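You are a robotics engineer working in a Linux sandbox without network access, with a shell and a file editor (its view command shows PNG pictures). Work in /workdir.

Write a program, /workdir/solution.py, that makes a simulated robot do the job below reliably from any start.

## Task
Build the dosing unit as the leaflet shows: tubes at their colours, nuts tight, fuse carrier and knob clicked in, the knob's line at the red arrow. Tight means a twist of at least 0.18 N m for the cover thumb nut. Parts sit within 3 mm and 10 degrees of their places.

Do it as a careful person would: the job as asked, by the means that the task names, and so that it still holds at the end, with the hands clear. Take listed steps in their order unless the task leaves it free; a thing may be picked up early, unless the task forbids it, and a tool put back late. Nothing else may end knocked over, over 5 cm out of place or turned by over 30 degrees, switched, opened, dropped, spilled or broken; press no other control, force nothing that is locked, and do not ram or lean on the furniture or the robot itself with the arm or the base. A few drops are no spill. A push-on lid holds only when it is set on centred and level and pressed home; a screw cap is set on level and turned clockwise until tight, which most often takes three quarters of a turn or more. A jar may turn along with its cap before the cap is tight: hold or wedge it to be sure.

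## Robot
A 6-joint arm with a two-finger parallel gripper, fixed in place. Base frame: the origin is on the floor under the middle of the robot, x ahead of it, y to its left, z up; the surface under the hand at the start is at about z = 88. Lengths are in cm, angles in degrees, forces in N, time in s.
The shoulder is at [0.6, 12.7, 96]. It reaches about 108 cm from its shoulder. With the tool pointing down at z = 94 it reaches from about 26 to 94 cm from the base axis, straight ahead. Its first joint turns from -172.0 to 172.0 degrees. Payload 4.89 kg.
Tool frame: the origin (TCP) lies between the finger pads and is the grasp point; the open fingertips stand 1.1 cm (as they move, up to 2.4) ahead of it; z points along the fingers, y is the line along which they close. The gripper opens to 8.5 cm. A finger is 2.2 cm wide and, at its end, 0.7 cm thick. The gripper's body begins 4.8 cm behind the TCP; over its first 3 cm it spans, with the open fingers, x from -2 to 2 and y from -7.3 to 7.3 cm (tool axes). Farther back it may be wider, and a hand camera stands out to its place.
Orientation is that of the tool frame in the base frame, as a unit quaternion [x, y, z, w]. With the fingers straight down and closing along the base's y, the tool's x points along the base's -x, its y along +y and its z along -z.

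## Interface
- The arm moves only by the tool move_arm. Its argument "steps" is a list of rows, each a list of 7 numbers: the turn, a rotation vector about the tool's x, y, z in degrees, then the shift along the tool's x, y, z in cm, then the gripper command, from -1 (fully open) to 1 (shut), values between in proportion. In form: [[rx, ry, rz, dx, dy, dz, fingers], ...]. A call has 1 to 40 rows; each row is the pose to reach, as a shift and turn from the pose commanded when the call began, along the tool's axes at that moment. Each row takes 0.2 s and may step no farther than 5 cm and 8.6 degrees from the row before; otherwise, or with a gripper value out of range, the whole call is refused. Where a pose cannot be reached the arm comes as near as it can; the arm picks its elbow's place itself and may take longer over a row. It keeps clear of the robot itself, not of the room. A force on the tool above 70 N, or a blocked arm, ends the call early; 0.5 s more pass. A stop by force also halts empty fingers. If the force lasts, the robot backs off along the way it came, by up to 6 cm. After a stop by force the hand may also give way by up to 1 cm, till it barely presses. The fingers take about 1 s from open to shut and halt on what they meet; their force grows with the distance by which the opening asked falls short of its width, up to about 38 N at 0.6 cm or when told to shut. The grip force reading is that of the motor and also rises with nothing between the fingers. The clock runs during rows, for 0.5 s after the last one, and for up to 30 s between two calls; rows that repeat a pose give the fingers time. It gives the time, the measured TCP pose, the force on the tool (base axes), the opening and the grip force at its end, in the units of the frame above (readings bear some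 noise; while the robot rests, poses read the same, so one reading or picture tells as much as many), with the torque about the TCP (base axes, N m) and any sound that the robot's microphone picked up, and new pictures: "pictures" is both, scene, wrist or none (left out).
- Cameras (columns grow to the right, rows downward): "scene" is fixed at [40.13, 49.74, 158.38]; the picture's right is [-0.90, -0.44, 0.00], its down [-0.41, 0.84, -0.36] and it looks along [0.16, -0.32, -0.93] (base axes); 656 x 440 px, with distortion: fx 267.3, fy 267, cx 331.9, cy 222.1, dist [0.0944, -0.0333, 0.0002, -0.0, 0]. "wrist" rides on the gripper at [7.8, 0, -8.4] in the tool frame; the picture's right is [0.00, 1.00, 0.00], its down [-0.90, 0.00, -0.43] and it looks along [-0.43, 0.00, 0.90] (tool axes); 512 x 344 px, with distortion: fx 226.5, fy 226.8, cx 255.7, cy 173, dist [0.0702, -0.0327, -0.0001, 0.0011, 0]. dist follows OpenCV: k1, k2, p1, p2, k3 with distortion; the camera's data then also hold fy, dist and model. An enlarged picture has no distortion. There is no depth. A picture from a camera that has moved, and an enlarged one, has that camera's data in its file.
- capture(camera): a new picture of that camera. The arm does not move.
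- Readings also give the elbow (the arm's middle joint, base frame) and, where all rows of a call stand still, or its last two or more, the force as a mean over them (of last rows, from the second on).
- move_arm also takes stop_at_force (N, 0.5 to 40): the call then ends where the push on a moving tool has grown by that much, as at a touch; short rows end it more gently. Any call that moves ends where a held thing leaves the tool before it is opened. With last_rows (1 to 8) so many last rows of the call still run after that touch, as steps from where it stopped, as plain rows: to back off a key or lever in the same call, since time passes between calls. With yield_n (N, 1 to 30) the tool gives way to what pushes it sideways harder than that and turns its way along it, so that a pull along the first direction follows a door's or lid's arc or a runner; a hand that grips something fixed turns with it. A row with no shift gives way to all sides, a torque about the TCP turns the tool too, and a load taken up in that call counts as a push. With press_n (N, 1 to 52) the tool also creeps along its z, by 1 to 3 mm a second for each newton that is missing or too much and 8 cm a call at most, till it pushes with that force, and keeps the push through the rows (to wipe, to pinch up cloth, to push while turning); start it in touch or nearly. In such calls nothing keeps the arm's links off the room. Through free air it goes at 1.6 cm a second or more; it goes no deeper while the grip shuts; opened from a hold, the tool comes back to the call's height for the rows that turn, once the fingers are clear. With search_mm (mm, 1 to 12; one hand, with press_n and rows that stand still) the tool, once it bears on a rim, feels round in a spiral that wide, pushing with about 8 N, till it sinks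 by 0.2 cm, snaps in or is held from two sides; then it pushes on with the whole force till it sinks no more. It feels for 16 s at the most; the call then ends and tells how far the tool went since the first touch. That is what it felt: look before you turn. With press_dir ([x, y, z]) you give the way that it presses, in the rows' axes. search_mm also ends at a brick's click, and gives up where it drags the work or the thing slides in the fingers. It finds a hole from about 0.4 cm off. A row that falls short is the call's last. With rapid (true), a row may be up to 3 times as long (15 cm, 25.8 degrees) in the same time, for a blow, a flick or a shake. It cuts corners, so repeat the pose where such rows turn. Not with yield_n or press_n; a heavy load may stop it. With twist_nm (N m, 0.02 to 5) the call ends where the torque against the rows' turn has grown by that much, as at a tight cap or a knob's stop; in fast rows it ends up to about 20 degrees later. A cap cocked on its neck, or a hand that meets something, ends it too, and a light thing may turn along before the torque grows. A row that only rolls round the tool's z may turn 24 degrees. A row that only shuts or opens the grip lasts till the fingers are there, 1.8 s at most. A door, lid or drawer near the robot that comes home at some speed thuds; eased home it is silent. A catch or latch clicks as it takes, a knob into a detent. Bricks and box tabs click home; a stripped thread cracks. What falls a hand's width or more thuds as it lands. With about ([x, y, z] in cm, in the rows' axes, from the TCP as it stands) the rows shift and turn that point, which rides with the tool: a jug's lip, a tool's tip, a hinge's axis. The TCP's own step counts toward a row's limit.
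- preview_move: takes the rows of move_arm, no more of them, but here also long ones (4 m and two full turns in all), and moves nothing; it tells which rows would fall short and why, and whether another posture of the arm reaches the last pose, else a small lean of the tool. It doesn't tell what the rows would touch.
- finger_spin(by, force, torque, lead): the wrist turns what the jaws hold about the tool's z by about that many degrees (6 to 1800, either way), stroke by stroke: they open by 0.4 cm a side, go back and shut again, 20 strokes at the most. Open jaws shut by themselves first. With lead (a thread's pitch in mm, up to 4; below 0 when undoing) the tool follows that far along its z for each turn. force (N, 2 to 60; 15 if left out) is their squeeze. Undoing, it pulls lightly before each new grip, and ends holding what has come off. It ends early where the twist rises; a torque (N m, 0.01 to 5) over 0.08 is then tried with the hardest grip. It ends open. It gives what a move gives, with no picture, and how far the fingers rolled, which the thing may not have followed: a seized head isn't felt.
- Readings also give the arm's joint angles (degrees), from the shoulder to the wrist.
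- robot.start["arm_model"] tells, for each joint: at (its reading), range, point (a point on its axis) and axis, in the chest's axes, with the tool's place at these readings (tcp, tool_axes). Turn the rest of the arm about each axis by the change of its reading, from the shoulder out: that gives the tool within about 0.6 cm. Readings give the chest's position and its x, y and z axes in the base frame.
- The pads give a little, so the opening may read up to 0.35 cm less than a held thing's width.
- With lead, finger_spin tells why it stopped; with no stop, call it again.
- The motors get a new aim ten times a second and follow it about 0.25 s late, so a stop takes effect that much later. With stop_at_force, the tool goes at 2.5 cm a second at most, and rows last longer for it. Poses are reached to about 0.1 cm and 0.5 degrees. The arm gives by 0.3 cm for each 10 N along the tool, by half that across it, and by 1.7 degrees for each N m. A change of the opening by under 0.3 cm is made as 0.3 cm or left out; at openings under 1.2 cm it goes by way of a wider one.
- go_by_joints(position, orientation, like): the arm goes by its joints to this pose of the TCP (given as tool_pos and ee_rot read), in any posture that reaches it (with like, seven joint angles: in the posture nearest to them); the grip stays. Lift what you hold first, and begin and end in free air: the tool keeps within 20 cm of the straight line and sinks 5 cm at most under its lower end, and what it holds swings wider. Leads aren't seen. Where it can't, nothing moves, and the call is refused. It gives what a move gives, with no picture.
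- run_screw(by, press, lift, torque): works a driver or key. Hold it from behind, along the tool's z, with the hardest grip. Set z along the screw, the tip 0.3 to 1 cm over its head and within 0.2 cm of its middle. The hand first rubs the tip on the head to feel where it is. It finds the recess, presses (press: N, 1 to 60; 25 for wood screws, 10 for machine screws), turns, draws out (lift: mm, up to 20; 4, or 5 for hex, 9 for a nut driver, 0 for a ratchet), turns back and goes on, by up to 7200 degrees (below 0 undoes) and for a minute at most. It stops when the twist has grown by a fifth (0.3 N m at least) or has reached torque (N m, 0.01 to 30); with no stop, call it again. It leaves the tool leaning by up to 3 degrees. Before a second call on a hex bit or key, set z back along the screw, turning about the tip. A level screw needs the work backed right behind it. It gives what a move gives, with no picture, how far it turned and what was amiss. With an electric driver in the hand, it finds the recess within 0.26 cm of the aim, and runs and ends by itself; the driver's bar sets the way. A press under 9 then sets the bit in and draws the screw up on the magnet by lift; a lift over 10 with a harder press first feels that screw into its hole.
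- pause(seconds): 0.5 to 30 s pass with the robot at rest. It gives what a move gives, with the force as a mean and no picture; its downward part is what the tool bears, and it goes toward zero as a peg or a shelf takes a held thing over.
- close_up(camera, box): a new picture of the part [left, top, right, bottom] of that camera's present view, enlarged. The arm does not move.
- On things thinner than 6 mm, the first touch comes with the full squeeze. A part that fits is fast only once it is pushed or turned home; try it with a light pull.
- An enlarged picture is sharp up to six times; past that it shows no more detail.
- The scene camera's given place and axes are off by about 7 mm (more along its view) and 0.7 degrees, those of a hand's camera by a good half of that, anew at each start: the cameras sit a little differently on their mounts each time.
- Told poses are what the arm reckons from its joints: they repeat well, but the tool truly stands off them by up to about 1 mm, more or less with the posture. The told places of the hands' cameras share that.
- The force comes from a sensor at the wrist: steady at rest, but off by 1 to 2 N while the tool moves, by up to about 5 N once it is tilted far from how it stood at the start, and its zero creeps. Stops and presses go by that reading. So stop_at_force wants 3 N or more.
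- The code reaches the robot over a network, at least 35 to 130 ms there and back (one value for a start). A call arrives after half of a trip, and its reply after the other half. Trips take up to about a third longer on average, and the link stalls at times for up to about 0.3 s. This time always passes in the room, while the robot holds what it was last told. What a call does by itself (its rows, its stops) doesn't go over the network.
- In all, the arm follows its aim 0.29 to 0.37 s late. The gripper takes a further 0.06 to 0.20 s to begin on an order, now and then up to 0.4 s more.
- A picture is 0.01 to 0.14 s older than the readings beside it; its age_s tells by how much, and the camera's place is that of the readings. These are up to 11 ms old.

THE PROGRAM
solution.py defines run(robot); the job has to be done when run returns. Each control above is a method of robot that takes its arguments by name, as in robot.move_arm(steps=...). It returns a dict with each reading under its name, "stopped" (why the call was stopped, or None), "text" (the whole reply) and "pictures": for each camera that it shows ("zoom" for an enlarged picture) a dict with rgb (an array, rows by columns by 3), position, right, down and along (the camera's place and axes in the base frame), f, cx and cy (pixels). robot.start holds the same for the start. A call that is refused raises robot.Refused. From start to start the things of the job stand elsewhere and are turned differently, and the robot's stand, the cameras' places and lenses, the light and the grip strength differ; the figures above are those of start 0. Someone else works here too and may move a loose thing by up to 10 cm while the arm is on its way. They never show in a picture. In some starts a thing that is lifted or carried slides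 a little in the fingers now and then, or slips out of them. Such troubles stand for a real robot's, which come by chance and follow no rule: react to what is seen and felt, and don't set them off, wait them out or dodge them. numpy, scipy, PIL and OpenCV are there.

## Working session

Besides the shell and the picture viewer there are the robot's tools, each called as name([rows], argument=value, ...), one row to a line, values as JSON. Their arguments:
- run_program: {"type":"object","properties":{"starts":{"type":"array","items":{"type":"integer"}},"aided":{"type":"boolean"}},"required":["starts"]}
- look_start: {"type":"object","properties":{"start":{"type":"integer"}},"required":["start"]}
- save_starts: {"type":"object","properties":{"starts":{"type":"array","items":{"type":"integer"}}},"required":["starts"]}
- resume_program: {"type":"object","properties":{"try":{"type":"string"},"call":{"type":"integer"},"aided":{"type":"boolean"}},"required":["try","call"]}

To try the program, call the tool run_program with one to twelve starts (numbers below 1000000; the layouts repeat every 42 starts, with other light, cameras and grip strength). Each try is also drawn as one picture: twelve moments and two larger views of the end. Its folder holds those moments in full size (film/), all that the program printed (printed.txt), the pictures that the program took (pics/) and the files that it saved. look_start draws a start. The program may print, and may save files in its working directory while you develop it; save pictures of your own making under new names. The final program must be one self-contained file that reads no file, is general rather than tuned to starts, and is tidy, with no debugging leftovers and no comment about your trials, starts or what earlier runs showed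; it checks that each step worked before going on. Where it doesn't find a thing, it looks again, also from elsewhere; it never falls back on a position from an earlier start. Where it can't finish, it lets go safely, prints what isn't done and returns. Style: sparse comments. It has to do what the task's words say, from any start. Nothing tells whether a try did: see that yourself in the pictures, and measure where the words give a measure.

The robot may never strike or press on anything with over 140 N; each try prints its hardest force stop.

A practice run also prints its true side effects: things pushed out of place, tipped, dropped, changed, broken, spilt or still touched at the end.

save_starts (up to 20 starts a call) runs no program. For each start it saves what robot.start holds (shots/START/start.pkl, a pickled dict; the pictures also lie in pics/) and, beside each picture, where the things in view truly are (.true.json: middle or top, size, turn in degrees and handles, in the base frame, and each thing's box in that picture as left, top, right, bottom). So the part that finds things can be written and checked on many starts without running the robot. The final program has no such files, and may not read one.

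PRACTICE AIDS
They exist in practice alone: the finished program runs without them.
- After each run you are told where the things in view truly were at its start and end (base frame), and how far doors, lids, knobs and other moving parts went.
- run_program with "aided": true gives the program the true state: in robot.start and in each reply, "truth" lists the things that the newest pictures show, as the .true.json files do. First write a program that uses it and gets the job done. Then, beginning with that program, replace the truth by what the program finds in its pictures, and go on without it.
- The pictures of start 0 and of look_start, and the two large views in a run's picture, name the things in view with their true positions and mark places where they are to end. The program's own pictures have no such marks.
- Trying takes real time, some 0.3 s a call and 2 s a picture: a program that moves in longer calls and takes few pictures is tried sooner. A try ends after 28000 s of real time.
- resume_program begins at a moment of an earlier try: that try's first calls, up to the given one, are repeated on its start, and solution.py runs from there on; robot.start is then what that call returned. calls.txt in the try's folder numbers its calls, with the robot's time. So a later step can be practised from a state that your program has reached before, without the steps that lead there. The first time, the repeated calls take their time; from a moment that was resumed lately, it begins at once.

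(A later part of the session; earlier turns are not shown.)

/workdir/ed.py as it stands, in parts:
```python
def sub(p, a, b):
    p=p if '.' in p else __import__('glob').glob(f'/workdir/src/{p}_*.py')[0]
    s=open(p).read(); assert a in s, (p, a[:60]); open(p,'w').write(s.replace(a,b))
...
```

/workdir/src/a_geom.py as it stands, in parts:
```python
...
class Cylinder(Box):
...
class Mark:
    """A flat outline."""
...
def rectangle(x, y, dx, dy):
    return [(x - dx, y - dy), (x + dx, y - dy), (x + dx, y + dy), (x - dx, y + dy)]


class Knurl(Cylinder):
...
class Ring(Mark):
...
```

```bash
cd /workdir && cat src/c_vision.py src/d_arm.py
```

```text
# ---------------------------------------------------------------- fitting models to pictures


def sample(image, uv, mode=cv2.INTER_LINEAR):
    return cv2.remap(image, np.float32(uv), None, mode)


class View:
    """An undistorted picture with its camera and the (solids, pose) pairs that block its sight."""

    def __init__(self, picture, origin=np.eye(4), mount=np.eye(4), blockers=()):
        axes = Rotation.from_matrix(np.array([picture[k] for k in ('right', 'down', 'along')]).T)
        told = from_vector(np.r_[picture['position'], axes.as_rotvec(degrees=True)])
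        self.camera, self.blockers = inv(origin) @ told @ mount, list(blockers)
        self.rgb, self.f, self.centre = picture['rgb'], picture['f'], np.array([picture['cx'], picture['cy']])
        self.size = np.array(self.rgb.shape[1::-1])
        self.smooth = cv2.GaussianBlur(np.float32(self.rgb), (0, 0), 1.0)
        self.gx, self.gy = cv2.Sobel(self.smooth, -1, 1, 0) / 8, cv2.Sobel(self.smooth, -1, 0, 1) / 8
        self.light = cv2.GaussianBlur(self.smooth.mean(2), (0, 0), 3) + 40

    @property
    def eye(self):
        return self.camera[:3, 3]

    def project(self, points):
        p = apply(inv(self.camera), points)
        return p[..., :2] / np.maximum(p[..., 2:], 1e-3) * self.f + self.centre

    def scale(self, point):
        """Pixels per cm at this point."""
        return self.f / norm(point - self.eye)

    def on_plane(self, pixel, z):
        ray = self.camera[:3, :3] @ np.r_[(pixel - self.centre) / self.f, 1]
        return self.eye + ray * (z - self.eye[2]) / min(ray[2], -1e-3)

    def colours(self, points):
        return sample(self.smooth, self.project(points)[None])

    def sees(self, points):
        uv = self.project(points)
        seen = ((uv > 4) & (uv < self.size - 5)).all(1)
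        for solids, pose in self.blockers:
            seen[seen] = ~hidden(solids, apply(inv(pose), points[seen]), apply(inv(pose), self.eye))
        return seen

    def outline(self, solids, pose, spacing=5):
        """The model's edges that face the camera, in its own frame."""
        eye = apply(inv(pose), self.eye)
        edges = np.vstack([s.edges(eye, spacing / self.scale(pose[:3, 3])) for s in solids if s.drawn])
        return edges[~hidden(solids, edges[:, :3], eye)]

    def normals(self, edges, pose):
        uv = self.project(apply(pose, edges[:, :3]))
        along = unit(self.project(apply(pose, edges[:, :3] + 0.01 * edges[:, 3:])) - uv)
        return uv, np.c_[-along[:, 1], along[:, 0]]

    def offsets(self, uv, normal, reach):
        """Distance in pixels to the likeliest edge along each normal, and that edge's strength."""
        steps, along = span(reach + 1, 0.5), np.c_[normal[:, 1], -normal[:, 0]]
        line = uv[:, None] + steps[:, None] * normal[:, None]
        gx, gy = (sum(sample(g, line + k * along[:, None], cv2.INTER_CUBIC) for k in (-1.5, 0, 1.5)) / 3
                  for g in (self.gx, self.gy))
        across, askew = (norm(gx * d[:, None, :1] + gy * d[:, None, 1:]) for d in (normal, along))
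        strength = ((across - 1.5 * askew) / (sample(self.light, line) + 1e-3))[:, 1:-1]
        before, middle, after = across[:, :-2], across[:, 1:-1], across[:, 2:]
        strength[(middle <= before) | (middle < after) | (strength < 0.012)] = 0
        best = np.arange(len(uv)), np.argmax(np.sqrt(strength) * np.exp(-0.85 * (steps[1:-1] / reach) ** 2), 1)
        a, b, c = before[best], middle[best], after[best]
        return steps[best[1] + 1] + np.clip(0.25 * (a - c) / (a - 2 * b + c - 1e-9), -0.5, 0.5), strength[best]

    def measure(self, solids, pose, reach):
        """Edge offsets, their weights, and their derivatives by the model's and the camera's pose."""
        edges = self.outline(solids, pose)
        edges = edges[self.sees(apply(pose, edges[:, :3]))]
        if not len(edges):
            return np.zeros(0), np.zeros(0), np.zeros((0, 12))
        uv, normal = self.normals(edges, pose)
        offset, strength = self.offsets(uv, normal, reach)
        relative = inv(self.camera) @ pose
        p = apply(relative, edges[:, :3])
        by_point = self.f / p[:, 2:] * np.c_[normal, -(normal * p[:, :2]).sum(1) / p[:, 2]]
        by_model = by_point @ relative[:3, :3]
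        slope = np.c_[by_model, np.radians(np.cross(edges[:, :3], by_model)),
                      -by_point, -np.radians(np.cross(p, by_point))]
        return offset, strength, slope

    def support(self, solids, pose):
        """The share of the model's edges in sight that the picture bears out."""
        tolerance = 0.6 + 0.02 * self.scale(pose[:3, 3])
        offset, strength, _ = self.measure(solids, pose, 2 * tolerance)
        return np.sum((strength > 0) & (np.abs(offset) < tolerance)) / (len(offset) + 2)


def weights(offset, strength, reach):
    return np.minimum(strength / 0.06, 1) / (1 + (4 * offset / reach) ** 2) ** 2


def fit(solids, pose, view, spread, reach=0.3, frame=None):
    """Refines a pose that is good to `reach`; `spread` is how far it may shift and turn in `frame`."""
    frame = pose if frame is None else frame
    inside, moved, prior = inv(frame) @ pose, np.zeros(6), np.diag(np.array(spread, float) ** -2)
    carry = np.array([to_vector(inv(inside) @ from_vector(1e-4 * e) @ inside) / 1e-4 for e in np.eye(6)]).T
    for share in (1, 0.8, 0.6, 0.4, 0.25, 0.15, 0, 0):
        pixels = max(2.5, share * reach * view.scale(pose[:3, 3]))
        offset, strength, slope = view.measure(solids, pose, pixels)
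        J = slope[:, :6] @ carry
        weighted = J.T * weights(offset, strength, pixels) * (2.5 / pixels) ** 2
        moved += np.linalg.solve(prior + weighted @ J, weighted @ offset - prior @ moved)
        pose = frame @ from_vector(moved) @ inside
    return pose


def fit_mount(pose, views):
    """The unit's pose and the wrist camera's error of mounting, from views at several tilts."""
    H, g = np.diag(np.array([2, 2, 2, 0.001, 0.001, 2, 1, 1, 1, 1, 1, 1]) ** -2.0), np.zeros(12)
    jitter = np.diag(np.array([0.03, 0.03, 0.03, 0.1, 0.1, 0.1]) ** -2.0)
    for view in views:
        for _, seen in scan(UNIT, [pose @ shift(z=z) for z in span(0.8, 0.4)], view, 1.5)[:1]:
            seen = fit(UNIT, seen, view, [0.5, 0.5, 0.5, 1, 1, 1], 0.4)
            offset, strength, slope = view.measure(UNIT, seen, 2.5)
            own = slope.T * weights(offset, strength, 2.5) * 10 @ slope
            own -= own[:, 6:] @ np.linalg.solve(own[6:, 6:] + jitter, own[6:])
            H, g = H + own, g + own[:, :6] @ to_vector(inv(pose) @ seen)
    step = np.linalg.solve(H, g)
    return pose @ from_vector(step[:6]), from_vector(step[6:])


def edge_field(image, blur):
    """Edge directions as doubled-angle vectors, about 1 long on any clear edge."""
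    image = cv2.GaussianBlur(image, (0, 0), blur)
    gx, gy = cv2.Sobel(image, -1, 1, 0) / 8, cv2.Sobel(image, -1, 0, 1) / 8
    xx, yy, xy = (gx * gx).sum(2), (gy * gy).sum(2), (gx * gy).sum(2)
    size, faint = np.sqrt(xx + yy) + 1e-6, 0.05 * (image.mean(2) + 40) / np.hypot(1.3, blur)
    return np.float32(np.dstack([xx - yy, 2 * xy]) / (size * (size + faint))[..., None])


def doubled(normals):
    return np.c_[normals[:, 0] ** 2 - normals[:, 1] ** 2, 2 * normals[:, 0] * normals[:, 1]]


def scan(solids, poses, view, reach, step=0.15, axes=np.eye(3)[:2]):
    """These poses, each at its best shift along the axes, with their scores, best first."""
    field = edge_field(view.smooth, 0.5 * step * view.scale(poses[0][:3, 3]))
    shifts, found = grid(*[span(reach, step)] * len(axes)) @ axes, []
    for pose in poses:
        edges = view.outline(solids, pose, max(3, 0.35 * view.scale(pose[:3, 3])))
        count = len(edges)
        edges = edges[view.sees(apply(pose, edges[:, :3]))]
        if len(edges) > 8:
            values = sample(field, view.project(apply(pose, edges[:, :3]) + shifts[:, None]))
            score = (values * doubled(view.normals(edges, pose)[1])).sum((1, 2)) / (max(len(edges), count / 2) + 5)
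            found.append((score.max(), shift(*shifts[score.argmax()]) @ pose))
    return sorted(found, key=lambda f: -f[0])


def scan_all_turns(kind, view, point, level):
    """Scored poses of a part that lies anyhow about a point and that nothing under `level` hides, best first."""
    cell, half, reach = max(kind.radius / 20, 0.12), 32, 12
    ray = point - view.eye
    right = unit(np.cross(view.camera[:3, 1], ray))
    axes = dict(right=right, down=np.cross(unit(ray), right), along=unit(ray))
    steps = span((half + reach) * cell, cell / 3)
    plane = point + grid(steps, steps) @ [axes['down'], right]
    patch = View(dict(axes, position=view.eye, f=norm(ray) / cell, cx=0, cy=0,
                      rgb=sample(view.smooth, view.project(plane).reshape(len(steps), -1, 2))))
    no_lower = view.eye + (plane - view.eye) * np.clip((level - view.eye[2]) / (plane[:, 2:] - view.eye[2]), 0.5, 1)
    seen = ndimage.minimum_filter(view.sees(no_lower).reshape(len(steps), -1), 9)
    field = (edge_field(patch.smooth, 1.7) * seen[..., None])[::3, ::3]
    windows = np.lib.stride_tricks.sliding_window_view(field, (2 * reach + 1,) * 2, (0, 1))
    shifted = windows.reshape(-1, (2 * reach + 1) ** 2)
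    # Rolls about the line of sight and changes of distance are complex factors on the outline.
    factors, found = np.outer(np.exp(1j * np.radians(range(0, 360, 6))), [0.93, 1, 1.07, 1.15]).reshape(-1, 1), []
    for pitch in (pitch for pitch in range(6, 180, 12) if abs(pitch - 90) > 20 or not kind.flat):
        for yaw in kind.looks[::int(len(kind.looks) / 32 / np.sin(np.radians(pitch))) + 1]:
            model = turn('y', pitch) @ turn('z', yaw) @ shift(*-kind.middle)
            pose = patch.camera @ shift(z=norm(ray)) @ model
            uv, normal = (v @ [1, 1j] for v in patch.normals(patch.outline(kind.solids, pose, 1.5), pose))
            at, values = (factors * uv).ravel(), (factors / abs(factors) * normal) ** 2 / (len(uv) + 15)
            row, column = (np.int32(np.clip(np.round(v) + half, 0, 2 * half)) for v in (at.imag, at.real))
            index = 2 * (row * (2 * half + 1) + column)[:, None] + [0, 1]
            entries = np.float32(values.view(float)).ravel(), index.ravel(), np.arange(len(factors) + 1) * 2 * len(uv)
            scores = sparse.csr_matrix(entries, (len(factors), len(shifted))) @ shifted
            k, i, j = np.unravel_index(scores.argmax(), (len(factors), *windows.shape[3:]))
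            place = shift(*np.array([(j - reach) * cell, (i - reach) * cell, norm(ray)]) / abs(factors[k]))
            found.append((scores.max(), patch.camera @ place @ turn('z', np.angle(factors[k, 0], True)) @ model))
    return sorted(found, key=lambda f: -f[0])


def peaks(score, least, spacing):
    found = np.argwhere((score > least) & (score == ndimage.maximum_filter(score, spacing)))
    return found[np.argsort(-score[tuple(found.T)])]


def spot_outlines(view, outlines, z, least, cell=0.15):
    """Places on a level plane where one of these flat outlines shows."""
    axis = span(36, cell)
    plane = (grid(axis, axis, [z]) + [*view.eye[:2], 0]).reshape(len(axis), -1, 3)
    uv = view.project(plane)
    inside = ndimage.minimum_filter(((uv > 0) & (uv < view.size - 1)).all(2), 7)
    window = ndimage.find_objects(np.uint8(inside))[0]
    field, best = edge_field(sample(view.smooth, uv[window]), 1.0) * inside[window][..., None], 0
    for edges in outlines:
        cells = np.int32(np.round(edges[:, :2] / cell))
        half = np.abs(cells).max()
        kernel = np.zeros((2 * half + 1, 2 * half + 1, 2), np.float32)
        np.add.at(kernel, tuple(cells.T + half), doubled(edges[:, 3:5] * [1, -1]) / len(edges))
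        best = np.maximum(best, sum(cv2.filter2D(field[..., k], -1, kernel[..., k], borderType=cv2.BORDER_CONSTANT)
                                    for k in (0, 1)))
    return [plane[window][i, j] for i, j in peaks(best, least, 2 * half)[:25]]


def tinted(image, colour, sheen=0.0):
    """Which pixels of a white-balanced image have this colour, allowing for a sheen that pales it."""
    hue, saturation, value = cv2.split(cv2.cvtColor(image, cv2.COLOR_RGB2HSV))
    middle, tolerance, (s0, s1), (v0, v1) = colour
    shaded = (s0 * (1 - sheen) <= saturation) & (saturation <= s1) & (v0 <= value) & (value <= v1)
    return shaded & (np.abs(wrap(hue - middle)) <= tolerance)


def label_colours(labels):
    """The order of the tubes' colours that matches these labels best."""
    def match(names):
        return sum(tinted(label, TUBE_COLOURS[name]).sum() for label, name in zip(labels, names))

    return max(itertools.permutations(TUBE_COLOURS), key=match)


def spot_unit(view, height):
    """Where the dark pump housings on their light case match the picture best."""
    cell = 0.5
    xs, ys = np.arange(-10.5, 5.1, cell), span(17, cell)
    plan = grid(xs, ys, [0.5])
    dark = np.any([solid.contains(plan) for solid in bodies(UNIT)], 0)
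    template = cv2.GaussianBlur(np.float32(~dark).reshape(len(xs), -1), (0, 0), 1.2)
    axis = span(110, cell)
    floor, grey, found = grid(axis, axis, [1]), view.smooth.mean(2), []
    for yaw in range(-90, 91, 5):
        frame = shift(z=height) @ turn('z', yaw)
        image = sample(grey, view.project(apply(frame, floor)).reshape(len(axis), -1, 2))
        score = cv2.matchTemplate(cv2.GaussianBlur(image, (0, 0), 0.8), template, cv2.TM_CCOEFF_NORMED)
        score[cv2.matchTemplate(np.float32(image == 0), np.ones_like(template), cv2.TM_CCORR) > 0.2 * template.size] = 0
        i, j = np.unravel_index(score.argmax(), score.shape)
        found.append((score[i, j], frame @ shift(axis[i] - xs[0], axis[j] - ys[0])))
    return max(found, key=lambda f: f[0])
# ---------------------------------------------------------------- the arm

SHOULDER = (6.0, 0.0, 96.0)
OPEN, ROLL_LIMIT = 8.5, 168


def down(position, yaw, lean=0.0):
    """The tool pointing down, leaning towards `yaw`, which is where its camera looks."""
    return shift(*position) @ turn('z', yaw) @ turn('y', 180 - lean)


def backed(pose, distance):
    """This pose drawn back as steeply upward as the fingers allow."""
    return shift(*distance * unit((0, 0, 1) - pose[2, 1] * pose[:3, 1])) @ pose


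def posture(poses, shoulder):
    """For tool poses: the arm's spare reach, its last joint's angle, and the middles of its wrist joints."""
    x, z = poses[..., :3, 0], poses[..., :3, 2]
    wrist = poses[..., :3, 3] - 24.2 * z
    out = wrist - shoulder
    swing = np.arctan2(out[..., 1], out[..., 0]) - np.arcsin(13.33 / np.maximum(norm(out[..., :2]), 14))
    side = np.stack([-np.sin(swing), np.cos(swing), 0 * swing], -1)
    link = unit(np.cross(z, side))
    joints = np.stack([wrist, wrist - 10 * link, wrist - 10 * link - 13.33 * side], -2)
    roll = np.degrees(np.arctan2((np.cross(x, link) * z).sum(-1), -(link * x).sum(-1)))
    return 81.7 - norm(joints[..., 2, :] - shoulder), roll, joints


class Arm:
    """The robot, with all poses in the frame `origin`; `slack` leads from the tool's measured pose to its aim."""

    def __init__(self, robot):
        self.robot, self.reply, self.asked = robot, robot.start, OPEN
        self.origin, self.mount, self.slack, self.heard = np.eye(4), np.eye(4), np.eye(4), ''
        self.lens = View(robot.capture(camera='wrist')['pictures']['wrist'])
        self.camera = inv(self.pose) @ self.lens.camera

    @property
    def pose(self):
        axes = Rotation.from_quat(self.reply['ee_rot']).as_rotvec(degrees=True)
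        return inv(self.origin) @ from_vector(np.r_[self.reply['tool_pos'], axes])

    @property
    def shoulder(self):
        return apply(inv(self.origin), SHOULDER)

    @property
    def width(self):
        return self.reply['gripper_width']

    @property
    def yaw(self):
        return heading(self.pose[:, 1]) - 90

    @property
    def roll(self):
        return self.reply['joint angles'][-1]

    def send(self, steps, width=None, **options):
        """Runs steps of shift and turn; tells whether nothing stopped them."""
        self.asked = self.asked if width is None else width
        command = float(np.clip(1 - 2 * self.asked / OPEN, -1, 1))
        aim = self.pose @ self.slack @ from_vector(steps[-1])
        self.reply = self.robot.move_arm(steps=[[*np.roll(step, 3).tolist(), command] for step in steps], **options)
        self.heard += ' '.join(line for line in self.reply['text'].splitlines() if line.startswith('heard'))
        arrived = not self.reply['stopped'] and within(self.pose, aim, 0.3, 2)
        self.slack = from_vector(0.8 * arrived * to_vector(inv(self.pose) @ aim))
        return not self.reply['stopped']

    def move(self, *goals, width=None, step=4.5, rest=0, **options):
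        """Moves in straight lines through the goals; tells whether nothing stopped it."""
        path = [self.pose @ self.slack]
        for goal in goals or path[:]:
            v = to_vector(inv(path[-1]) @ goal)
            n = int(max(norm(v[:3]) / step, norm(v[3:]) / 8)) + 1
            path += [path[-1] @ from_vector(v * (k + 1) / n) for k in range(n)]
        now, later, back = path[1:35], path[35:], inv(path[0])
        if not self.send([to_vector(back @ pose) for pose in now + now[-1:] * rest], width, **options):
            return False
        if not within(self.pose, now[-1], 2.5, 5):
            return False
        return not later or self.move(*later, step=step, rest=rest, **options)

    def spin(self, degrees, width, step=23, lead=0.0, **options):
        """Sets the opening, then rolls about the tool's axis, advancing by `lead` each turn."""
        angles = np.linspace(0, degrees, int(abs(degrees) / step) + 2)
        return self.send([[0, 0, lead * a / 360, 0, 0, a] for a in angles], width, **options)

    def twist(self):
        """The torque about the vertical, at rest."""
        self.reply = self.robot.pause(seconds=0.5)
        return self.reply['wrist_torque'][2]

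    def look(self, point=None, radius=None, blockers=()):
        """A picture from the wrist, enlarged about a point if one is given."""
        size = self.lens.size
        box = 0, 0, *size
        if point is not None:
            self.lens.camera = self.pose @ self.camera @ self.mount
            depth = max(apply(inv(self.lens.camera), point)[2], 1)
            half = size * np.clip(radius * self.lens.f / depth / size[1], 1 / 12, 1 / 2)
            middle = np.clip(self.lens.project(point), half, size - half)
            box = *(middle - half), *(middle + half)
        picture = self.robot.close_up(camera='wrist', box=[float(v) for v in box])['pictures']['zoom']
        return View(picture, self.origin, self.mount, [(hand(self.width), self.pose), *blockers])

    def overview(self):
        height, width = self.robot.start['pictures']['scene']['rgb'].shape[:2]
        return View(self.robot.close_up(camera='scene', box=[0, 0, width, height])['pictures']['zoom'], self.origin)
```

```bash
cd /workdir && diff -r tmp/src_bak_ctx4 src; ls tmp | head -150; ls runs | tail -30; cat tmp/reg.py tmp/cmp.py
```

```text
diff -r tmp/src_bak_ctx4/a_geom.py src/a_geom.py
127a128,129
>     phase = 0.0
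> 
204c206
<     def __init__(self, r, root, teeth, z, bore=0.0, phase=0.0):
---
>     def __init__(self, r, root, teeth, z, bore=0.0, phase=0.0, crests_show=False):
207c209,211
<         self.corners = np.tile([root, r, r, root], teeth)[:, None] * np.c_[np.cos(a), np.sin(a)]
---
>         radii = np.tile([root, r, r, root], teeth)
>         self.phase, self.corners = phase, radii[:, None] * np.c_[np.cos(a), np.sin(a)]
>         self.crests = self.corners[(radii == r) & crests_show]
211c215,216
<         if abs(eye[2] - (low + high) / 2) < 0.25 * norm(eye):
---
>         steepness, coarse = (eye[2] - (low + high) / 2) / norm(eye), step > 0.15
>         if coarse and abs(steepness) < 0.25:
213c218
<         near = high if eye[2] > high else low
---
>         near, far = (high, low) if steepness > 0 else (low, high)
214a220,221
>         if not coarse and abs(steepness) < 0.5:
>             out += [loop(self.corners, far, step), *(segment((*at, low), (*at, high), 4 * step) for at in self.crests)]
diff -r tmp/src_bak_ctx4/b_models.py src/b_models.py
35c35,36
< KNOB = [Knurl(1.25, 1.138, 14, (0, 1.8), phase=-3), Mark(rectangle(0.624, 0, 0.431, 0.097), 1.8)]
---
> KNOB = [Knurl(1.25, 1.138, 14, (0.1, 1.8), phase=-3), Mark(rectangle(0.624, 0, 0.431, 0.097), 1.8), Ring(0.32, 0.1),
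>         Cylinder(0.15, (0, 0.1), drawn=False)]
75c76,77
<         centre = shift(*(solids[0].lo + solids[0].hi) / 2)
---
>         centre = shift(*(solids[0].lo + solids[0].hi) / 2) @ turn('z', solids[0].phase)
>         flips = [np.eye(4), *(centre @ turn(axis, 180) @ inv(centre) for axis in 'xyz')]
77c79
<         self.twins = [np.eye(4), *self.tooth_turns, *(centre @ turn(axis, 180) @ inv(centre) for axis in 'xyz')]
---
>         self.twins = flips + [flip @ tooth for flip in flips[:2] for tooth in self.tooth_turns]
diff -r tmp/src_bak_ctx4/e_bench.py src/e_bench.py
132a133,134
>         if isinstance(kind.solids[0], Knurl):
>             poses += self.fit_on_rim(kind, view, lead, np.median(relief.near[relief.cells(lead + kind.sparse)]))
155a158,165
> 
>     @staticmethod
>     def fit_on_rim(kind, view, lead, floor):
>         place = shift(*view.on_plane(view.project(lead), floor + kind.size)[:2], floor)
>         poses = [place @ turn('z', yaw) @ kind.lying @ turn('z', roll)
>                  for yaw, roll in grid(range(0, 360, 8), (0, 7, 13, 19))]
>         return [fit(kind.solids, pose, view, [0.3, 0.3, 0.05, 3, 3, 3], 0.15, pose @ shift(*kind.middle))
>                 for pose in distinct(scan(kind.solids, poses, view, 1.2, 0.08), 3)]
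a.png
b.png
ba.py
cal_011_start1.pkl
cal_011_start11.pkl
cal_011_start18.pkl
cal_011_start7.pkl
cal_012_start19.pkl
cal_012_start39.pkl
cal_012_start44.pkl
cal_012_start46.pkl
cal_012_start52.pkl
cal_012_start54.pkl
cal_012_start65.pkl
cal_012_start76.pkl
cam.py
cases.pkl
cases0.pkl
cases1.pkl
cases2.pkl
cases345.pkl
cmp.py
cmp.txt
core0.py
cover.png
det.py
det2.py
det3.py
det_011_start1.pkl
det_011_start11.pkl
det_011_start18.pkl
det_011_start7.pkl
det_012_start19.pkl
det_012_start39.pkl
det_012_start44.pkl
det_012_start46.pkl
det_012_start52.pkl
det_012_start54.pkl
det_012_start65.pkl
det_012_start76.pkl
e1.py
end033.png
endpics.py
eq.py
eq2.py
eq3.py
eq4.py
eq5.py
ex_noise.py
fing.py
fitparts.py
fitunit.py
fitunit2.py
grab.py
grip.py
he.py
k521
lay.py
lay2.py
mkreg.py
nut.png
o0.png
o1.png
o1.txt
o10.txt
o150.txt
o2.txt
o4.txt
o41.txt
o50.txt
o8.txt
o9.txt
ortho.py
plan.py
polar.py
q0.jpg
q1.jpg
q2.jpg
q3.jpg
q4.jpg
q5.jpg
q6.jpg
r345.pkl
reg
reg.py
reg_A.pkl
reg_B.pkl
reg_G.pkl
reg_G0.pkl
reg_K0.pkl
reg_K1.pkl
reg_K2.pkl
reg_M.pkl
reg_N.pkl
reg_N1.pkl
reg_N2.pkl
reg_old.out
reg_old.pkl
rows.pkl
settle.py
settle2.py
showreg.py
side.pkl
sol_032.py
srcA
srcB
src_bak_ctx
src_bak_ctx2
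src_bak_ctx3
src_bak_ctx4
src_ctx_start
src_v1
src_v2
surv.py
survey1.py
t.py
t1.py
t10.py
t11.py
t12.py
t13.py
t14.py
t15.out
t15.py
t16.py
t17.py
t18.py
t19.py
t2.py
t20.py
t21.py
t22.py
t23.py
t24.py
t24_0.out
t24_1.out
t24_1.txt
t24_old.txt
t3.py
t30.py
t31.py
t32.py
t33.py
t34.py
t35.py
t36.py
t37.py
t38.py
t39.py
t4.out
030_start385
030_start390
030_start395
031_start380
032_start421
032_start424
032_start428
032_start431
032_start435
032_start438
032_start442
032_start445
032_start449
032_start452
032_start456
032_start459
033_start504
033_start507
033_start511
033_start514
033_start518
033_start521
033_start525
033_start528
033_start532
033_start535
033_start539
033_start544
034_start507
034_start514
import sys
src,out,pat=sys.argv[1:4]
exec(open('/workdir/load.py').read().replace('/workdir/src/',f'/workdir/{src}/'))
import os
cv2.setNumThreads(1)
res={}
for f in sorted(glob.glob(f'/workdir/tmp/reg/{pat}.pkl')):
    r=pickle.load(open(f,'rb')); k=KINDS[r['kind']]; v=viewof(r)
    J=Job.__new__(Job); J.loose=[Part(KINDS[n],p) for n,p in r.get('loose',[]) if n!=k.name]; J.fitted=[Part(KINDS[n],p) for n,p in r['fitted']]
    J.failed=[]; J.sighted=[]; J.vacant=[]; J.finder=Finder(r['white'])
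    def look(point,radius,blockers): v.blockers=v.blockers[:1]+list(blockers); return v
    J.arm=types.SimpleNamespace(shoulder=ARM.shoulder,origin=np.eye(4),look=look); t=time.time()
    p=J.inspect(k,r['lead'],True)
    res[os.path.basename(f)[:-4]]=(p.support,p.pose,time.time()-t) if p else (0,None,time.time()-t)
    pickle.dump(res,open(f'/workdir/tmp/{out}.pkl','wb'))
exec(open('/workdir/load.py').read())
D=[pickle.load(open(f'/workdir/tmp/reg_{n}.pkl','rb')) for n in sys.argv[1:]]
same=0; T=np.zeros(len(D))
for key in sorted(set.intersection(*map(set,D))):
    k=KINDS[{'tube':'blue tube'}.get(key.split('_')[-1],key.split('_')[-1])]; rs=[d[key] for d in D]; T+=[r[2] for r in rs]
    if np.ptp([r[0] for r in rs])<.03 and (rs[0][1] is None or all(norm(apply(r[1],k.middle)-apply(rs[0][1],k.middle))<.3 and abs(tilt(r[1])-tilt(rs[0][1]))<10 for r in rs)): same+=1; continue
    print(key,' | '.join(f'{r[0]:.2f} {apply(r[1],k.middle).round(1)} t{tilt(r[1]):.0f} s{abs(r[1][2,0]):.1f}' if r[0] else '-' for r in rs))
print('same',same,'time',T)
```

```bash
cd /workdir && cat ed.py && cat > tmp/e1.py <<'EOF'
exec(open('/workdir/ed.py').read())
sub('b', """KNOB = [Knurl(1.25, 1.138, 14, (0.1, 1.8), phase=-3), Mark(rectangle(0.624, 0, 0.431, 0.097), 1.8), Ring(0.32, 0.1),
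        Cylinder(0.15, (0, 0.1), drawn=False)]""",
"""KNOB = [Knurl(1.25, 1.138, 14, (0.1, 1.8), phase=-3, crests_show=True), Mark(rectangle(0.624, 0, 0.431, 0.097), 1.8),
        Ring(0.32, 0.1), Cylinder(0.15, (0, 0.1), drawn=False)]""")
EOF
python3 tmp/e1.py; export OMP_NUM_THREADS=1 OPENBLAS_NUM_THREADS=1; ls tmp/reg/*_knob.pkl | wc -l; (timeout 550 python3 tmp/reg.py src reg_K3 '*_knob' &  timeout 550 python3 tmp/t33.py; wait); python3 tmp/cmp.py K0 K1 K3
```

```text
def sub(p, a, b):
    p=p if '.' in p else __import__('glob').glob(f'/workdir/src/{p}_*.py')[0]
    s=open(p).read(); assert a in s, (p, a[:60]); open(p,'w').write(s.replace(a,b))
def between(p, a, b, new):
    p=p if '.' in p else __import__('glob').glob(f'/workdir/src/{p}_*.py')[0]
    s=open(p).read(); i=s.index(a); j=s.index(b,i) if b else len(s); open(p,'w').write(s[:i]+new+s[j:])
37
576 0.28 [-9.91 -7.68  1.05] 0 | 0.92 [-9.86 -7.69  1.17] [0.25 0.97 0.  ] 5.2s
578 0.21 [-10.02  -7.81   1.15] 0 | 0.88 [-9.95 -8.07  1.16] [-0.25 -0.97 -0.  ] 5.7s
580 0.34 [-9.85 -7.49  1.15] 0 | 0.80 [-9.97 -8.08  1.17] [-0.25 -0.97 -0.  ] 5.3s
592 0.31 [-9.96 -8.    1.05] 0 | 0.87 [-9.97 -8.06  1.17] [-0.25 -0.97 -0.  ] 6.1s
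602 0.29 [-9.98 -7.86  1.15] 0 | 0.86 [-9.97 -8.1   1.15] [-0.25 -0.97 -0.  ] 5.6s
612 0.32 [-9.26 -7.94  1.15] 0 | 0.70 [-9.97 -8.09  1.14] [-0.26 -0.97 -0.02] 4.4s
614 0.30 [-9.95 -7.84  1.05] 0 | 0.83 [-9.94 -8.11  1.17] [-0.25 -0.97  0.  ] 5.6s
624 0.30 [-10.18  -7.74   1.05] 0 | 0.85 [-9.97 -8.07  1.14] [-0.25 -0.97 -0.  ] 5.6s
646 0.26 [-9.87 -7.68  1.15] 0 | 0.80 [-10.03  -8.04   1.18] [-0.25 -0.97  0.  ] 4.9s
654 0.23 [-9.87 -7.45  1.15] 0 | 0.89 [-10.09  -8.14   1.25] [-0.25 -0.97 -0.01] 3.8s
656 0.07 [-9.4  -6.56  0.65] 180 | 0.88 [-9.97 -8.11  1.14] [-0.25 -0.97  0.  ] 5.4s
643 0.38 [-9.28 -7.92  1.15] 0 | 0.76 [-9.99 -8.09  1.16] [-0.25 -0.97 -0.  ] 4.8s
025_224_0600_knob 0.55 [ -2.3 -32.1  -2.8] t117 s0.8 | - | -
025_224_0630_knob - | 0.58 [ -1.3 -33.7  -3.9] t170 s0.1 | 0.58 [ -1.3 -33.7  -3.9] t170 s0.1
025_224_0686_knob 0.56 [ -2.7 -33.1  -3. ] t11 s0.2 | 0.68 [ -2.7 -33.1  -3.4] t169 s0.1 | 0.68 [ -2.7 -33.1  -3.4] t169 s0.1
026_253_0422_knob - | 0.84 [ 17.3 -15.3  -3.6] t90 s0.8 | 0.84 [ 17.3 -15.3  -3.6] t90 s0.8
026_266_0604_knob 0.74 [ 10.5 -14.3  -4.2] t90 s1.0 | 0.83 [ 10.3 -14.3  -3.5] t90 s1.0 | 0.83 [ 10.3 -14.3  -3.5] t90 s1.0
026_266_0607_knob - | 0.95 [ 10.3 -14.3  -3.6] t90 s0.3 | 0.95 [ 10.3 -14.3  -3.6] t90 s0.3
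026_271_0420_knob 0.95 [-0.3 -9.3  3.1] t90 s0.9 | 0.89 [-1.1 -9.2  4. ] t90 s0.5 | 0.90 [-1.1 -9.2  4. ] t90 s0.5
026_271_0422_knob - | 0.55 [-1.1 -8.3  4.1] t124 s0.6 | 0.84 [-1.1 -8.7  4.1] t90 s0.0
026_271_0429_knob 0.91 [-0.8 -9.2  3.5] t91 s0.6 | 0.88 [-1.1 -9.2  4.1] t91 s1.0 | 0.96 [-1.1 -9.2  4.1] t90 s0.1
026_271_0431_knob 0.91 [-0.6 -9.3  3.4] t90 s0.8 | 0.88 [-1.1 -9.2  4.1] t90 s0.7 | 0.88 [-1.1 -9.2  4.1] t90 s0.7
026_271_0449_knob 0.84 [-21.7   0.5  -4.8] t90 s0.7 | 0.88 [-21.7   0.4  -4.8] t90 s0.3 | 0.88 [-21.7   0.4  -4.8] t90 s0.3
026_271_0452_knob 0.87 [-21.7   0.   -4.8] t90 s1.0 | 0.91 [-21.7   0.5  -4.8] t90 s0.2 | 0.91 [-21.7   0.5  -4.8] t90 s0.2
same 25 time [117.8  168.4  184.45]
```

```bash
cd /workdir && cat seg.sh; ls runs/034_start514 | head; grep -n -i "snap\|force on\|70" runs/034_start514/calls.txt | tail -12; tail -30 runs/034_start514/log.txt | cut -c1-260
```

```text
#!/bin/bash
# seg.sh run from to : log lines between calls
awk -v a=$2 -v b=$3 '/^  #/{n=substr($1,2)+0} n>=a && n<=b' runs/$1/log.txt | sed -e 's/the force on the tool changed by as much as was asked/F/' -e 's/ ([0-9]*s)//' -e 's/  */ /g' | cut -c1-${4:-170}
calls.txt
film
film.png
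log.txt
o0021_ex_pink.jpg
o0022_ex_rotor.jpg
o0023_ex_rotor.jpg
o0024_ex_cover.jpg
o0025_ex_nut.jpg
o0026_ex_nut.jpg
70:70 83.9 s move_arm
170:170 268.6 s close_up
222:222 370.6 s move_arm
270:270 456.2 s move_arm
370:370 658.5 s close_up
387:387 702.9 s move_arm
388:388 709.3 s move_arm
419:419 770.9 s move_arm
459:459 870.3 s pause
470:470 887.8 s move_arm
  #501 (3s) t954 steps=3 [ -4.6  -25.07  -1.74] y-30 l44 j10 F[2.1, 0.7, 1.7] M-0.25 w2.23 g0.0 
  #502 (1s) t955 steps=3 [ -4.57 -25.08   2.24] y-30 l44 j10 F[2.3, 0.0, 0.8] M-0.29 w2.23 g0.0 
plan 0.2 w1.7 [ -3.   -26.    -2.82] yaw-30 lean0 tip [0.   0.   1.43] -> [-9.4  5.9  0. ] yaw-90.0 tilt0.0
  #503 (3s) t958 steps=9 [ -2.97 -25.99   3.05] y-30 l0 j10 F[0.0, 0.0, 0.5] M0.03 w4.76 g0.2 
examine 504 fuse [ -3.  -26.   -2.8] [ -3.02 -26.01  -4.81] yaw-2.7 tilt0.0 0.93
plan 0.2 w1.7 [ -3.02 -26.01  -2.84] yaw-33 lean0 tip [ 0.   -0.    1.43] -> [-9.4  5.9  0. ] yaw30.0 tilt0.0
  #505 (2s) t961 steps=4 stop_a=10 [ -2.95 -25.98   2.95] y-33 l0 j13 F[-0.2, -0.6, 0.2] M0.03 w2.76 g0.0 
  #506 (2s) t963 steps=1 stop_a=8 [ -2.99 -26.    -1.  ] y-33 l0 j13 F[0.6, -0.9, 1.0] M0.02 w2.76 g0.0 
  #507 (7s) t965 steps=3 [ -2.99 -26.    -1.  ] y-33 l0 j13 F[0.9, -0.9, 1.0] M0.03 w1.68 g30.5 
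  #508 (4s) t966 steps=3 [ -3.01 -25.99   3.03] y-33 l0 j13 F[-0.1, -0.5, 0.0] M0.01 w1.68 g30.9 
  #509 (5s) t970 steps=13 [-9.36  5.9   9.03] y-0 l0 j11 F[0.4, -0.9, 0.1] M0.03 w1.68 g30.9 
  #510 (10s) t972 steps=2 stop_a=10 [-9.34  5.9   5.7 ] y-0 l0 j11 F[0.5, -0.9, 1.0] M0.04 w1.68 g30.6 
hold 511 fuse [-0.01  0.07  0.    0.33 -0.43  0.04] 0.67
unit [ 0.03 -0.01  0.  ] 0.9
  #512 (8s) t974 steps=1 [-9.29  5.8   5.68] y-0 l1 j10 F[0.4, -0.5, 0.5] M0.03 w1.68 g30.7 
  #513 (10s) t976 steps=9 stop_a=6 [-9.29  5.83  4.62] y-0 l1 j10 F[0.6, 0.0, 1.4] M0.04 w1.68 g30.3 stopped in row 7: the force on the tool changed by as much as was asked
lowered 0.81
  #514 (15s) t979 steps=11 stop_a=18 [-9.34  5.89  4.25] y0 l0 j10 F[0.4, -0.3, 0.7] M0.08 w1.68 g31.1 stopped in row 11: the force on the tool changed by as much as was asked
  #515 (5s) t980 steps=3 [-9.34  5.89  4.25] y0 l0 j10 F[0.4, -0.2, 0.7] M0.03 w2.23 g0.0 
  #516 (1s) t982 steps=3 [-9.35  5.87  8.24] y0 l0 j10 F[-0.4, 0.2, 0.1] M0.01 w2.23 g0.1 
  #517 (1s) t983 steps=4 [-9.35  5.88  7.36] y0 l0 j10 F[0.7, -0.4, 0.7] M0.02 w0.0 g25.6 
  #518 (14s) t988 steps=21 stop_a=30 [-9.36  5.87  4.87] y0 l0 j10 F[0.5, -0.8, 1.7] M0.03 w0.0 g21.0 heard: snap | stops so far: 1, the hardest at 70 N | stopped in row 20: the force on the tool passed its limit at 70 N (the readings are from after the stop)
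  #519 (4s) t989 steps=1 [-9.34  5.87  7.74] y0 l0 j10 F[0.1, -0.3, -0.3] M0.01 w0.0 g24.9 stops so far: 1, the hardest at 70 N
  #520 (2s) t991 steps=1 [-9.36  5.87  7.75] y0 l0 j10 F[0.0, -0.6, -0.4] M0.02 w8.51 g0.1 stops so far: 1, the hardest at 70 N
unit [ 0.04 -0.02  0.  ] 0.93
seated 521 fuse [ 0.03 -0.01  0.01 -0.01 -0.27  0.85] 0.87
  #522 (2s) t993 steps=3 [-9.36  5.87  7.75] y0 l0 j10 F[0.1, -0.5, -0.4] M0.01 w8.51 g0.1 stops so far: 1, the hardest at 70 N
  #523 (1s) t994 steps=3 [-9.3   5.9  11.79] y0 l0 j10 F[-0.6, 0.1, -0.2] M0.02 w8.51 g0.1 stops so far: 1, the hardest at 70 N
  #524 (2s) t996 steps=6 [-17.98   0.03  13.92] y0 l0 j5 F[0.7, 0.3, 0.1] M0.02 w8.51 g0.0 stops so far: 1, the hardest at 70 N
END DONE 20 ['283:cover slid 0.7/0'] real 2218 cpu 80
```

```bash
cd /workdir && grep -h "stop_a=30\|stop_a=40" runs/0{25,26,27,28,29,30,31,34}_*/log.txt 2>/dev/null | sed -e 's/the force on the tool changed by as much as was asked/F/' -e 's/ ([0-9]*s)//' -e 's/  */ /g' | awk '{print $3,$4,$5,$6,$7,$8, substr($0, index($0,"w0.0"))}' | cut -c1-150 | tail -70
```

```text
steps=20 stop_a=30 [-9.37 5.93 4.85] y90 w0.0 g27.3 heard: snap | stopped in row 20: F
steps=21 stop_a=30 [-9.38 -5.93 4.23] y-91 w0.0 g30.5 heard: snap | stopped in row 21: F
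steps=21 stop_a=30 [-9.38 5.87 4.82] y-60 w0.0 g28.4 heard: snap | stopped in row 21: F
steps=20 stop_a=30 [-9.35 -5.96 4.26] y180 w0.0 g31.1 heard: snap | stopped in row 20: F
steps=20 stop_a=30 [-9.3 5.95 4.83] y-0 w0.0 g30.8 heard: snap | stopped in row 20: F
steps=20 stop_a=30 [-9.36 -5.91 4.28] y-150 w0.0 g22.8 heard: snap | stopped in row 20: F
steps=20 stop_a=30 [-9.36 -5.99 4.25] y135 w0.0 g31.7 heard: snap | stopped in row 20: F
steps=21 stop_a=30 [-9.31 5.89 4.84] y-15 w0.0 g31.6 heard: snap | stopped in row 21: F
steps=20 stop_a=30 [-9.4 -5.86 4.25] y-89 w0.0 g24.8 heard: snap | stopped in row 20: F
steps=21 stop_a=30 [-9.3 5.94 4.84] y105 w0.0 g28.1 heard: snap | stopped in row 21: F
steps=21 stop_a=30 [-9.44 -5.97 4.23] y180 w0.0 g29.5 heard: snap
steps=20 stop_a=30 [-9.38 5.92 4.84] y-45 w0.0 g18.9 heard: snap | stopped in row 20: F
steps=20 stop_a=30 [-9.51 -5.85 4.25] y165 w0.0 g34.1 heard: snap | stopped in row 20: F
steps=21 stop_a=30 [-9.44 5.92 4.86] y164 w0.0 g33.7 heard: snap | stopped in row 21: F
steps=21 stop_a=30 [-9.26 5.92 4.85] y59 w0.0 g23.5 heard: snap | stopped in row 21: F
steps=21 stop_a=30 [-9.4 5.9 4.9] y-150 w0.0 g31.2 heard: snap | stopped in row 21: F
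steps=20 stop_a=30 [-9.33 -5.88 4.25] y-59 w0.0 g21.4 heard: snap | stopped in row 20: F
steps=21 stop_a=30 [-9.36 5.87 4.87] y0 w0.0 g21.0 heard: snap | stops so far: 1, the hardest at 70 N | stopped in row 20: the force on the tool passe
```

```bash
cd /workdir && cat hooks.py | head -90; grep -n "stop_a=30\|stop_a=18" runs/034_start507/log.txt | cut -c1-250
```

```text
import os, traceback
cv2.setNumThreads(1)
SKIP_TURN = False
DROP_P = 0
GUTTER_P = 0.12
ORIGIN_P = 0
GO_ON = False
WHEN = (0.7, 0.99)
LAST = 20
ODDS = dict(cover=.3, nut=.3, knob=.3, fuse=.3, tube=.17, rotor=.7, roller=.35)
RESUME = None
SPECIAL = lambda job: False
RNG = np.random.default_rng(); PEND = [None]
N = [0]; EVENTS = []; T0 = time.time()
LOGF = open('log.txt', 'w', buffering=1)
def log(*a): print(*a, file=LOGF)
def keep(**k):
    with open('views.pkl', 'ab') as f: pickle.dump(dict(n=N[0], **k), f)
class Spy:
    def __init__(s, robot):
        s.r = robot; s.start = robot.start; s.Refused = robot.Refused
    def __getattr__(s, name):
        def call(**kw):
            cut = None
            assert N[0] < 1300
            if name == 'move_arm' and PEND[0] is not None:
                st = kw['steps']; cut = int(PEND[0] * len(st)); PEND[0] = None
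                kw['steps'] = st[:cut] + [[*x[:6], 1 - 2 * min(JOB.arm.width + 1.5, 8.5) / 8.5] for x in (st + st[-1:] * 2)[cut:cut + 3]]
            t0 = time.time(); r = getattr(s.r, name)(**kw); N[0] += 1
            if cut is not None: r['text'] += '\nTEST left the tool'; r['stopped'] = 'test'
            if name not in ('close_up', 'capture'):
                known = ('chest', 'elbow', 'joint', 'ee_rot', 'mean force', 'time_s', 'tool_pos', 'ft_force', 'wrist_torque', 'gripper_width', 'grasp_force')
                extra = ' | '.join(l.split('; the commanded')[0] for l in r['text'].split('\n') if not l.startswith(known))
                T = inv(JOB.arm.origin) @ from_vector(np.r_[r['tool_pos'], Rotation.from_quat(r['ee_rot']).as_rotvec(degrees=True)])
                log(f"  #{N[0]} ({time.time()-t0:.0f}s) t{r['time_s']:.0f}", *(f'{k[:6]}={len(v) if k == "steps" else v}' for k, v in kw.items()), T[:3, 3], f"y{wrap(heading(T[:,1])-90):.0f} l{180-tilt(T):.0f} j{r['joint angles'][-1]:.0f} F{r['ft_force']} M{r['wrist_torque'][2]} w{r['gripper_width']} g{r['grasp_force']}", extra)
            return r
        return call
def snap(view, items, tag, **k):
    cv2.imwrite(f'o{N[0]:04d}_{tag.split()[0]}.jpg', overlay(view, items, tag=f'{N[0]} {tag}'), [1, 80])
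    keep(tag=tag, png=cv2.imencode('.png', view.rgb)[1], camera=view.camera, f=view.f, centre=view.centre, tool=JOB.arm.pose, w=JOB.arm.width, fitted=[(p.kind.name, p.pose) for p in JOB.fitted], white=JOB.finder.white, **k)
def hook(cls):
    def deco(f):
        old = getattr(cls, f.__name__)
        setattr(cls, f.__name__, lambda self, *a, **k: f(self, lambda *b, **c: old(self, *b, **c), *a, **k))
    return deco
def pv(T): return f'{T[:3,3]} yaw{heading(T[:,0]) if tilt(T)<60 else heading(-T[:,2]):.1f} tilt{tilt(T):.1f}'
@hook(Finder)
def examine(self, old, kind, view, lead, astray):
    p = old(kind, view, lead, astray); log('examine', N[0], kind.name, lead.round(1), pv(p.pose) if p.support else '', f'{p.support:.2f}')
    snap(view, [p.model] if p.support else [], f'ex_{kind.name} {p.support:.2f}', kind=kind.name, lead=lead, pose=p.pose, loose=[(q.kind.name, q.pose) for q in JOB.loose]); return p
@hook(Finder)
def examine_anyhow(self, old, kind, view, lead, *a):
    p = old(kind, view, lead, *a); log('anyhow', N[0], kind.name, pv(p.pose) if p.support else '', f'{p.support:.2f}')
    if p.support > .4: cv2.imwrite(f'o{N[0]:04d}_any.jpg', overlay(view, [p.model], tag=f'{N[0]} any {p.support:.2f} t{tilt(p.pose):.0f}'), [1, 80])
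    return p
@hook(Finder)
def leads(self, old, kind, view, known, astray):
    r = old(kind, view, known, astray)
    if astray:
        im = view.rgb[:, :, ::-1].copy()
        for q in r: cv2.circle(im, (int(q[0]), int(q[1])), 9, (255, 0, 255), 1)
        cv2.imwrite(f'o{self.gl:04d}_gl.jpg', im)
        keep(tag='gl', kind=kind.name, png=cv2.imencode('.png', view.rgb)[1], camera=view.camera, f=view.f, centre=view.centre, tool=JOB.arm.pose, w=JOB.arm.width, fitted=[], white=self.white)
    return r
@hook(Job)
def insert(self, old, *a):
    if self.may_drop:
        self.may_drop = False
        if not self.held.kind.flat and RNG.random() < GUTTER_P:
            self.travel(down((21.5, RNG.uniform(0, 25), 2), 0, 20)); EVENTS.append(f'{N[0]}:GUTTER'); PEND[0] = 0.3
            self.move(shift(z=.2) @ self.arm.pose, rest=3)
        PEND[0] = RNG.uniform(*WHEN)
    return old(*a)
@hook(Job)
def look(self, old, *a):
    self.view = old(*a); return self.view
@hook(Job)
def glance(self, old, *a):
    self.finder.gl = N[0] + 1; log('glance', N[0] + 1, [k.name for k in KINDS.values() if self.missing(k)]); return old(*a)
@hook(Job)
def choose(self, old, *a):
    p = old(*a)
    if p is NO_PLAN: log('plan NONE', [q.at for q in a[0]]); return p
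    T = p.part.pose @ p.grip
    log('plan', f'{p.cost:.1f} w{p.width}', p.part.at, f'yaw{wrap(heading(T[:,1])-90):.0f} lean{180-tilt(T):.0f} tip', apply(p.grip, (0, 0, fingertip(p.width))), '->', pv(p.goal)); return p
@hook(Job)
def measure_hold(self, old):
    h = self.held; v = old(); k = h.kind
    d = np.r_[apply(self.held.pose, k.middle) - apply(h.pose, k.middle), to_vector(self.held.pose @ inv(h.pose))[3:]]
    log('hold', N[0], k.name, d, round(self.held.support, 2))
584:  #481 (14s) t906 steps=6 stop_a=18 [-9.36 -5.78  2.91] y-90 l1 j66 F[0.2, -0.1, 0.4] M0.02 w2.37 g40.7 heard: snap | stopped in row 6: the force on the tool changed by as much as was asked
641:  #524 (14s) t1000 steps=10 stop_a=18 [-9.35  5.92  4.31] y-150 l0 j138 F[-0.2, 0.7, 0.3] M0.03 w1.68 g40.4 stopped in row 10: the force on the tool changed by as much as was asked
645:  #528 (18s) t1010 steps=21 stop_a=30 [-9.4  5.9  4.9] y-150 l0 j138 F[0.5, 0.1, 0.5] M0.03 w0.0 g31.2 heard: snap | stopped in row 21: the force on the tool changed by as much as was asked
```

```bash
cd /workdir && sed -n 90,200p hooks.py
```

```text
    log('hold', N[0], k.name, d, round(self.held.support, 2))
    if norm(d[:3]) > .25 or abs(d[4]) > 4: EVENTS.append(f'{N[0]}:{k.name} slid {norm(d[:3]):.1f}/{d[4]:.0f}')
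    b = v.blockers; v.blockers = b[:-1]
    snap(v, [(k.solids, self.arm.pose @ self.held.pose)], f'hold_{k.name} {self.held.support:.2f}', kind=k.name, before=h.pose, after=self.held.pose); v.blockers = b
    return v
@hook(Job)
def unit_error(self, old, view, place):
    e = old(view, place); log('unit', to_vector(inv(place) @ e @ place)[:3], round(view.support(UNIT, e), 2)); return e
@hook(Job)
def lower(self, old, *a, **k):
    r = old(*a, **k); log('lowered', round(r, 2)); return r
@hook(Job)
def seated(self, old, kind, seat):
    if SKIP_TURN and kind.name == 'nut': seat = shift(z=.55) @ seat
    try: return old(kind, seat)
    finally:
        v = self.view; s, p = v.blockers.pop() if v.blockers[-1][0] is kind.solids else (kind.solids, seat); su = v.support(s, p)
        log('seated', N[0], kind.name, to_vector(inv(seat) @ p), round(su, 2)); snap(v, [(s, p)], f'seat_{kind.name} {su:.2f}', kind=kind.name, seat=seat, pose=p)
@hook(Job)
def tighten(self, old, seat):
    if SKIP_TURN:
        return self.release()
    return old(seat)
@hook(Job)
def install(self, old, name, seat):
    self.step += 1
    if self.step > LAST: return seat
    if SPECIAL(self):
        globals()['NO_PLAN'] = NO_PLAN._replace(cost=16.5); globals()['DROP_P'] = 0
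        if name != 'cover': return seat
    if self.step <= self.skip: return self.fitted[min(self.step, len(self.fitted)) - 1].pose
    log('=====', name, seat[:3, 3], 'call', N[0], f'real {time.time()-T0:.0f} cpu {time.process_time():.0f}')
    keep(tag='state', name=name, step=self.step, study=self.study, origin=self.arm.origin, mount=self.arm.mount, white=self.finder.white, loose=[(p.kind.name, p.pose, p.support) for p in self.loose], fitted=[(p.kind.name, p.pose) for p in self.fitted])
    self.doing = name; self.may_drop = RNG.random() < DROP_P * ODDS[name.split()[-1]]
    if RNG.random() < ORIGIN_P:
        self.arm.origin = self.arm.origin @ shift(*RNG.uniform(-.8, .8, 2)) @ turn('z', RNG.uniform(-1.5, 1.5)); EVENTS.append(f'{N[0]}:ORIGIN')
    try: return old(name, seat)
    except Stuck as e:
        if not GO_ON: raise
        log('STUCK', N[0], e); EVENTS.append(f'{N[0]}:STUCK {e}'); self.recover(); self.fitted.append(Part(KINDS[name], shift(90, 90, -20))); return seat
@hook(Job)
def follow_unit(self, old):
    o = self.arm.origin; old(); e = to_vector(inv(self.origin0) @ self.arm.origin)
    log('follow', N[0], to_vector(inv(o) @ self.arm.origin), 'left', e)
    if o is not self.arm.origin: EVENTS.append(f'{N[0]}:FOLLOWED left {norm(e[:3]):.2f}/{e[5]:.2f}')
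@hook(Job)
def study_unit(self, old):
    self.step = self.skip = 0
    if not RESUME:
        self.study = old(); self.origin0 = self.arm.origin; log('study', self.study, to_vector(self.arm.origin)); return self.study
    with open(f'/workdir/runs/{RESUME[0]}/views.pkl', 'rb') as f:
        while True:
            try: r = pickle.load(f)
            except EOFError: break
            if r['n'] > RESUME[1]: break
            if r['tag'] == 'state': s = r
    self.arm.origin, self.arm.mount, self.finder, self.skip = s['origin'], s['mount'], Finder(s['white']), s['step'] - 1
    self.loose, self.fitted = ([Part(KINDS[n], *p) for n, *p in s[k]] for k in ('loose', 'fitted'))
    self.study = s['study']; self.origin0 = self.arm.origin; return self.study
def _mishap(self, text):
    Exception.__init__(self, text); log('MISHAP', N[0], text); EVENTS.append(f'{N[0]}:{getattr(JOB, "doing", "")}: {"TESTDROP" if "TEST" in JOB.arm.reply["text"] else text}')
Mishap.__init__ = _mishap
def run(robot):
    global JOB
    JOB = Job(Spy(robot)); end = 'DONE'
    try: JOB.build(); JOB.leave()
    except Exception as e:
        log(traceback.format_exc()[-900:]); end = repr(e)
    log('END', end, len(JOB.fitted), EVENTS, f'real {time.time()-T0:.0f} cpu {time.process_time():.0f}')
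    print(end, len(JOB.fitted), len(EVENTS))
```

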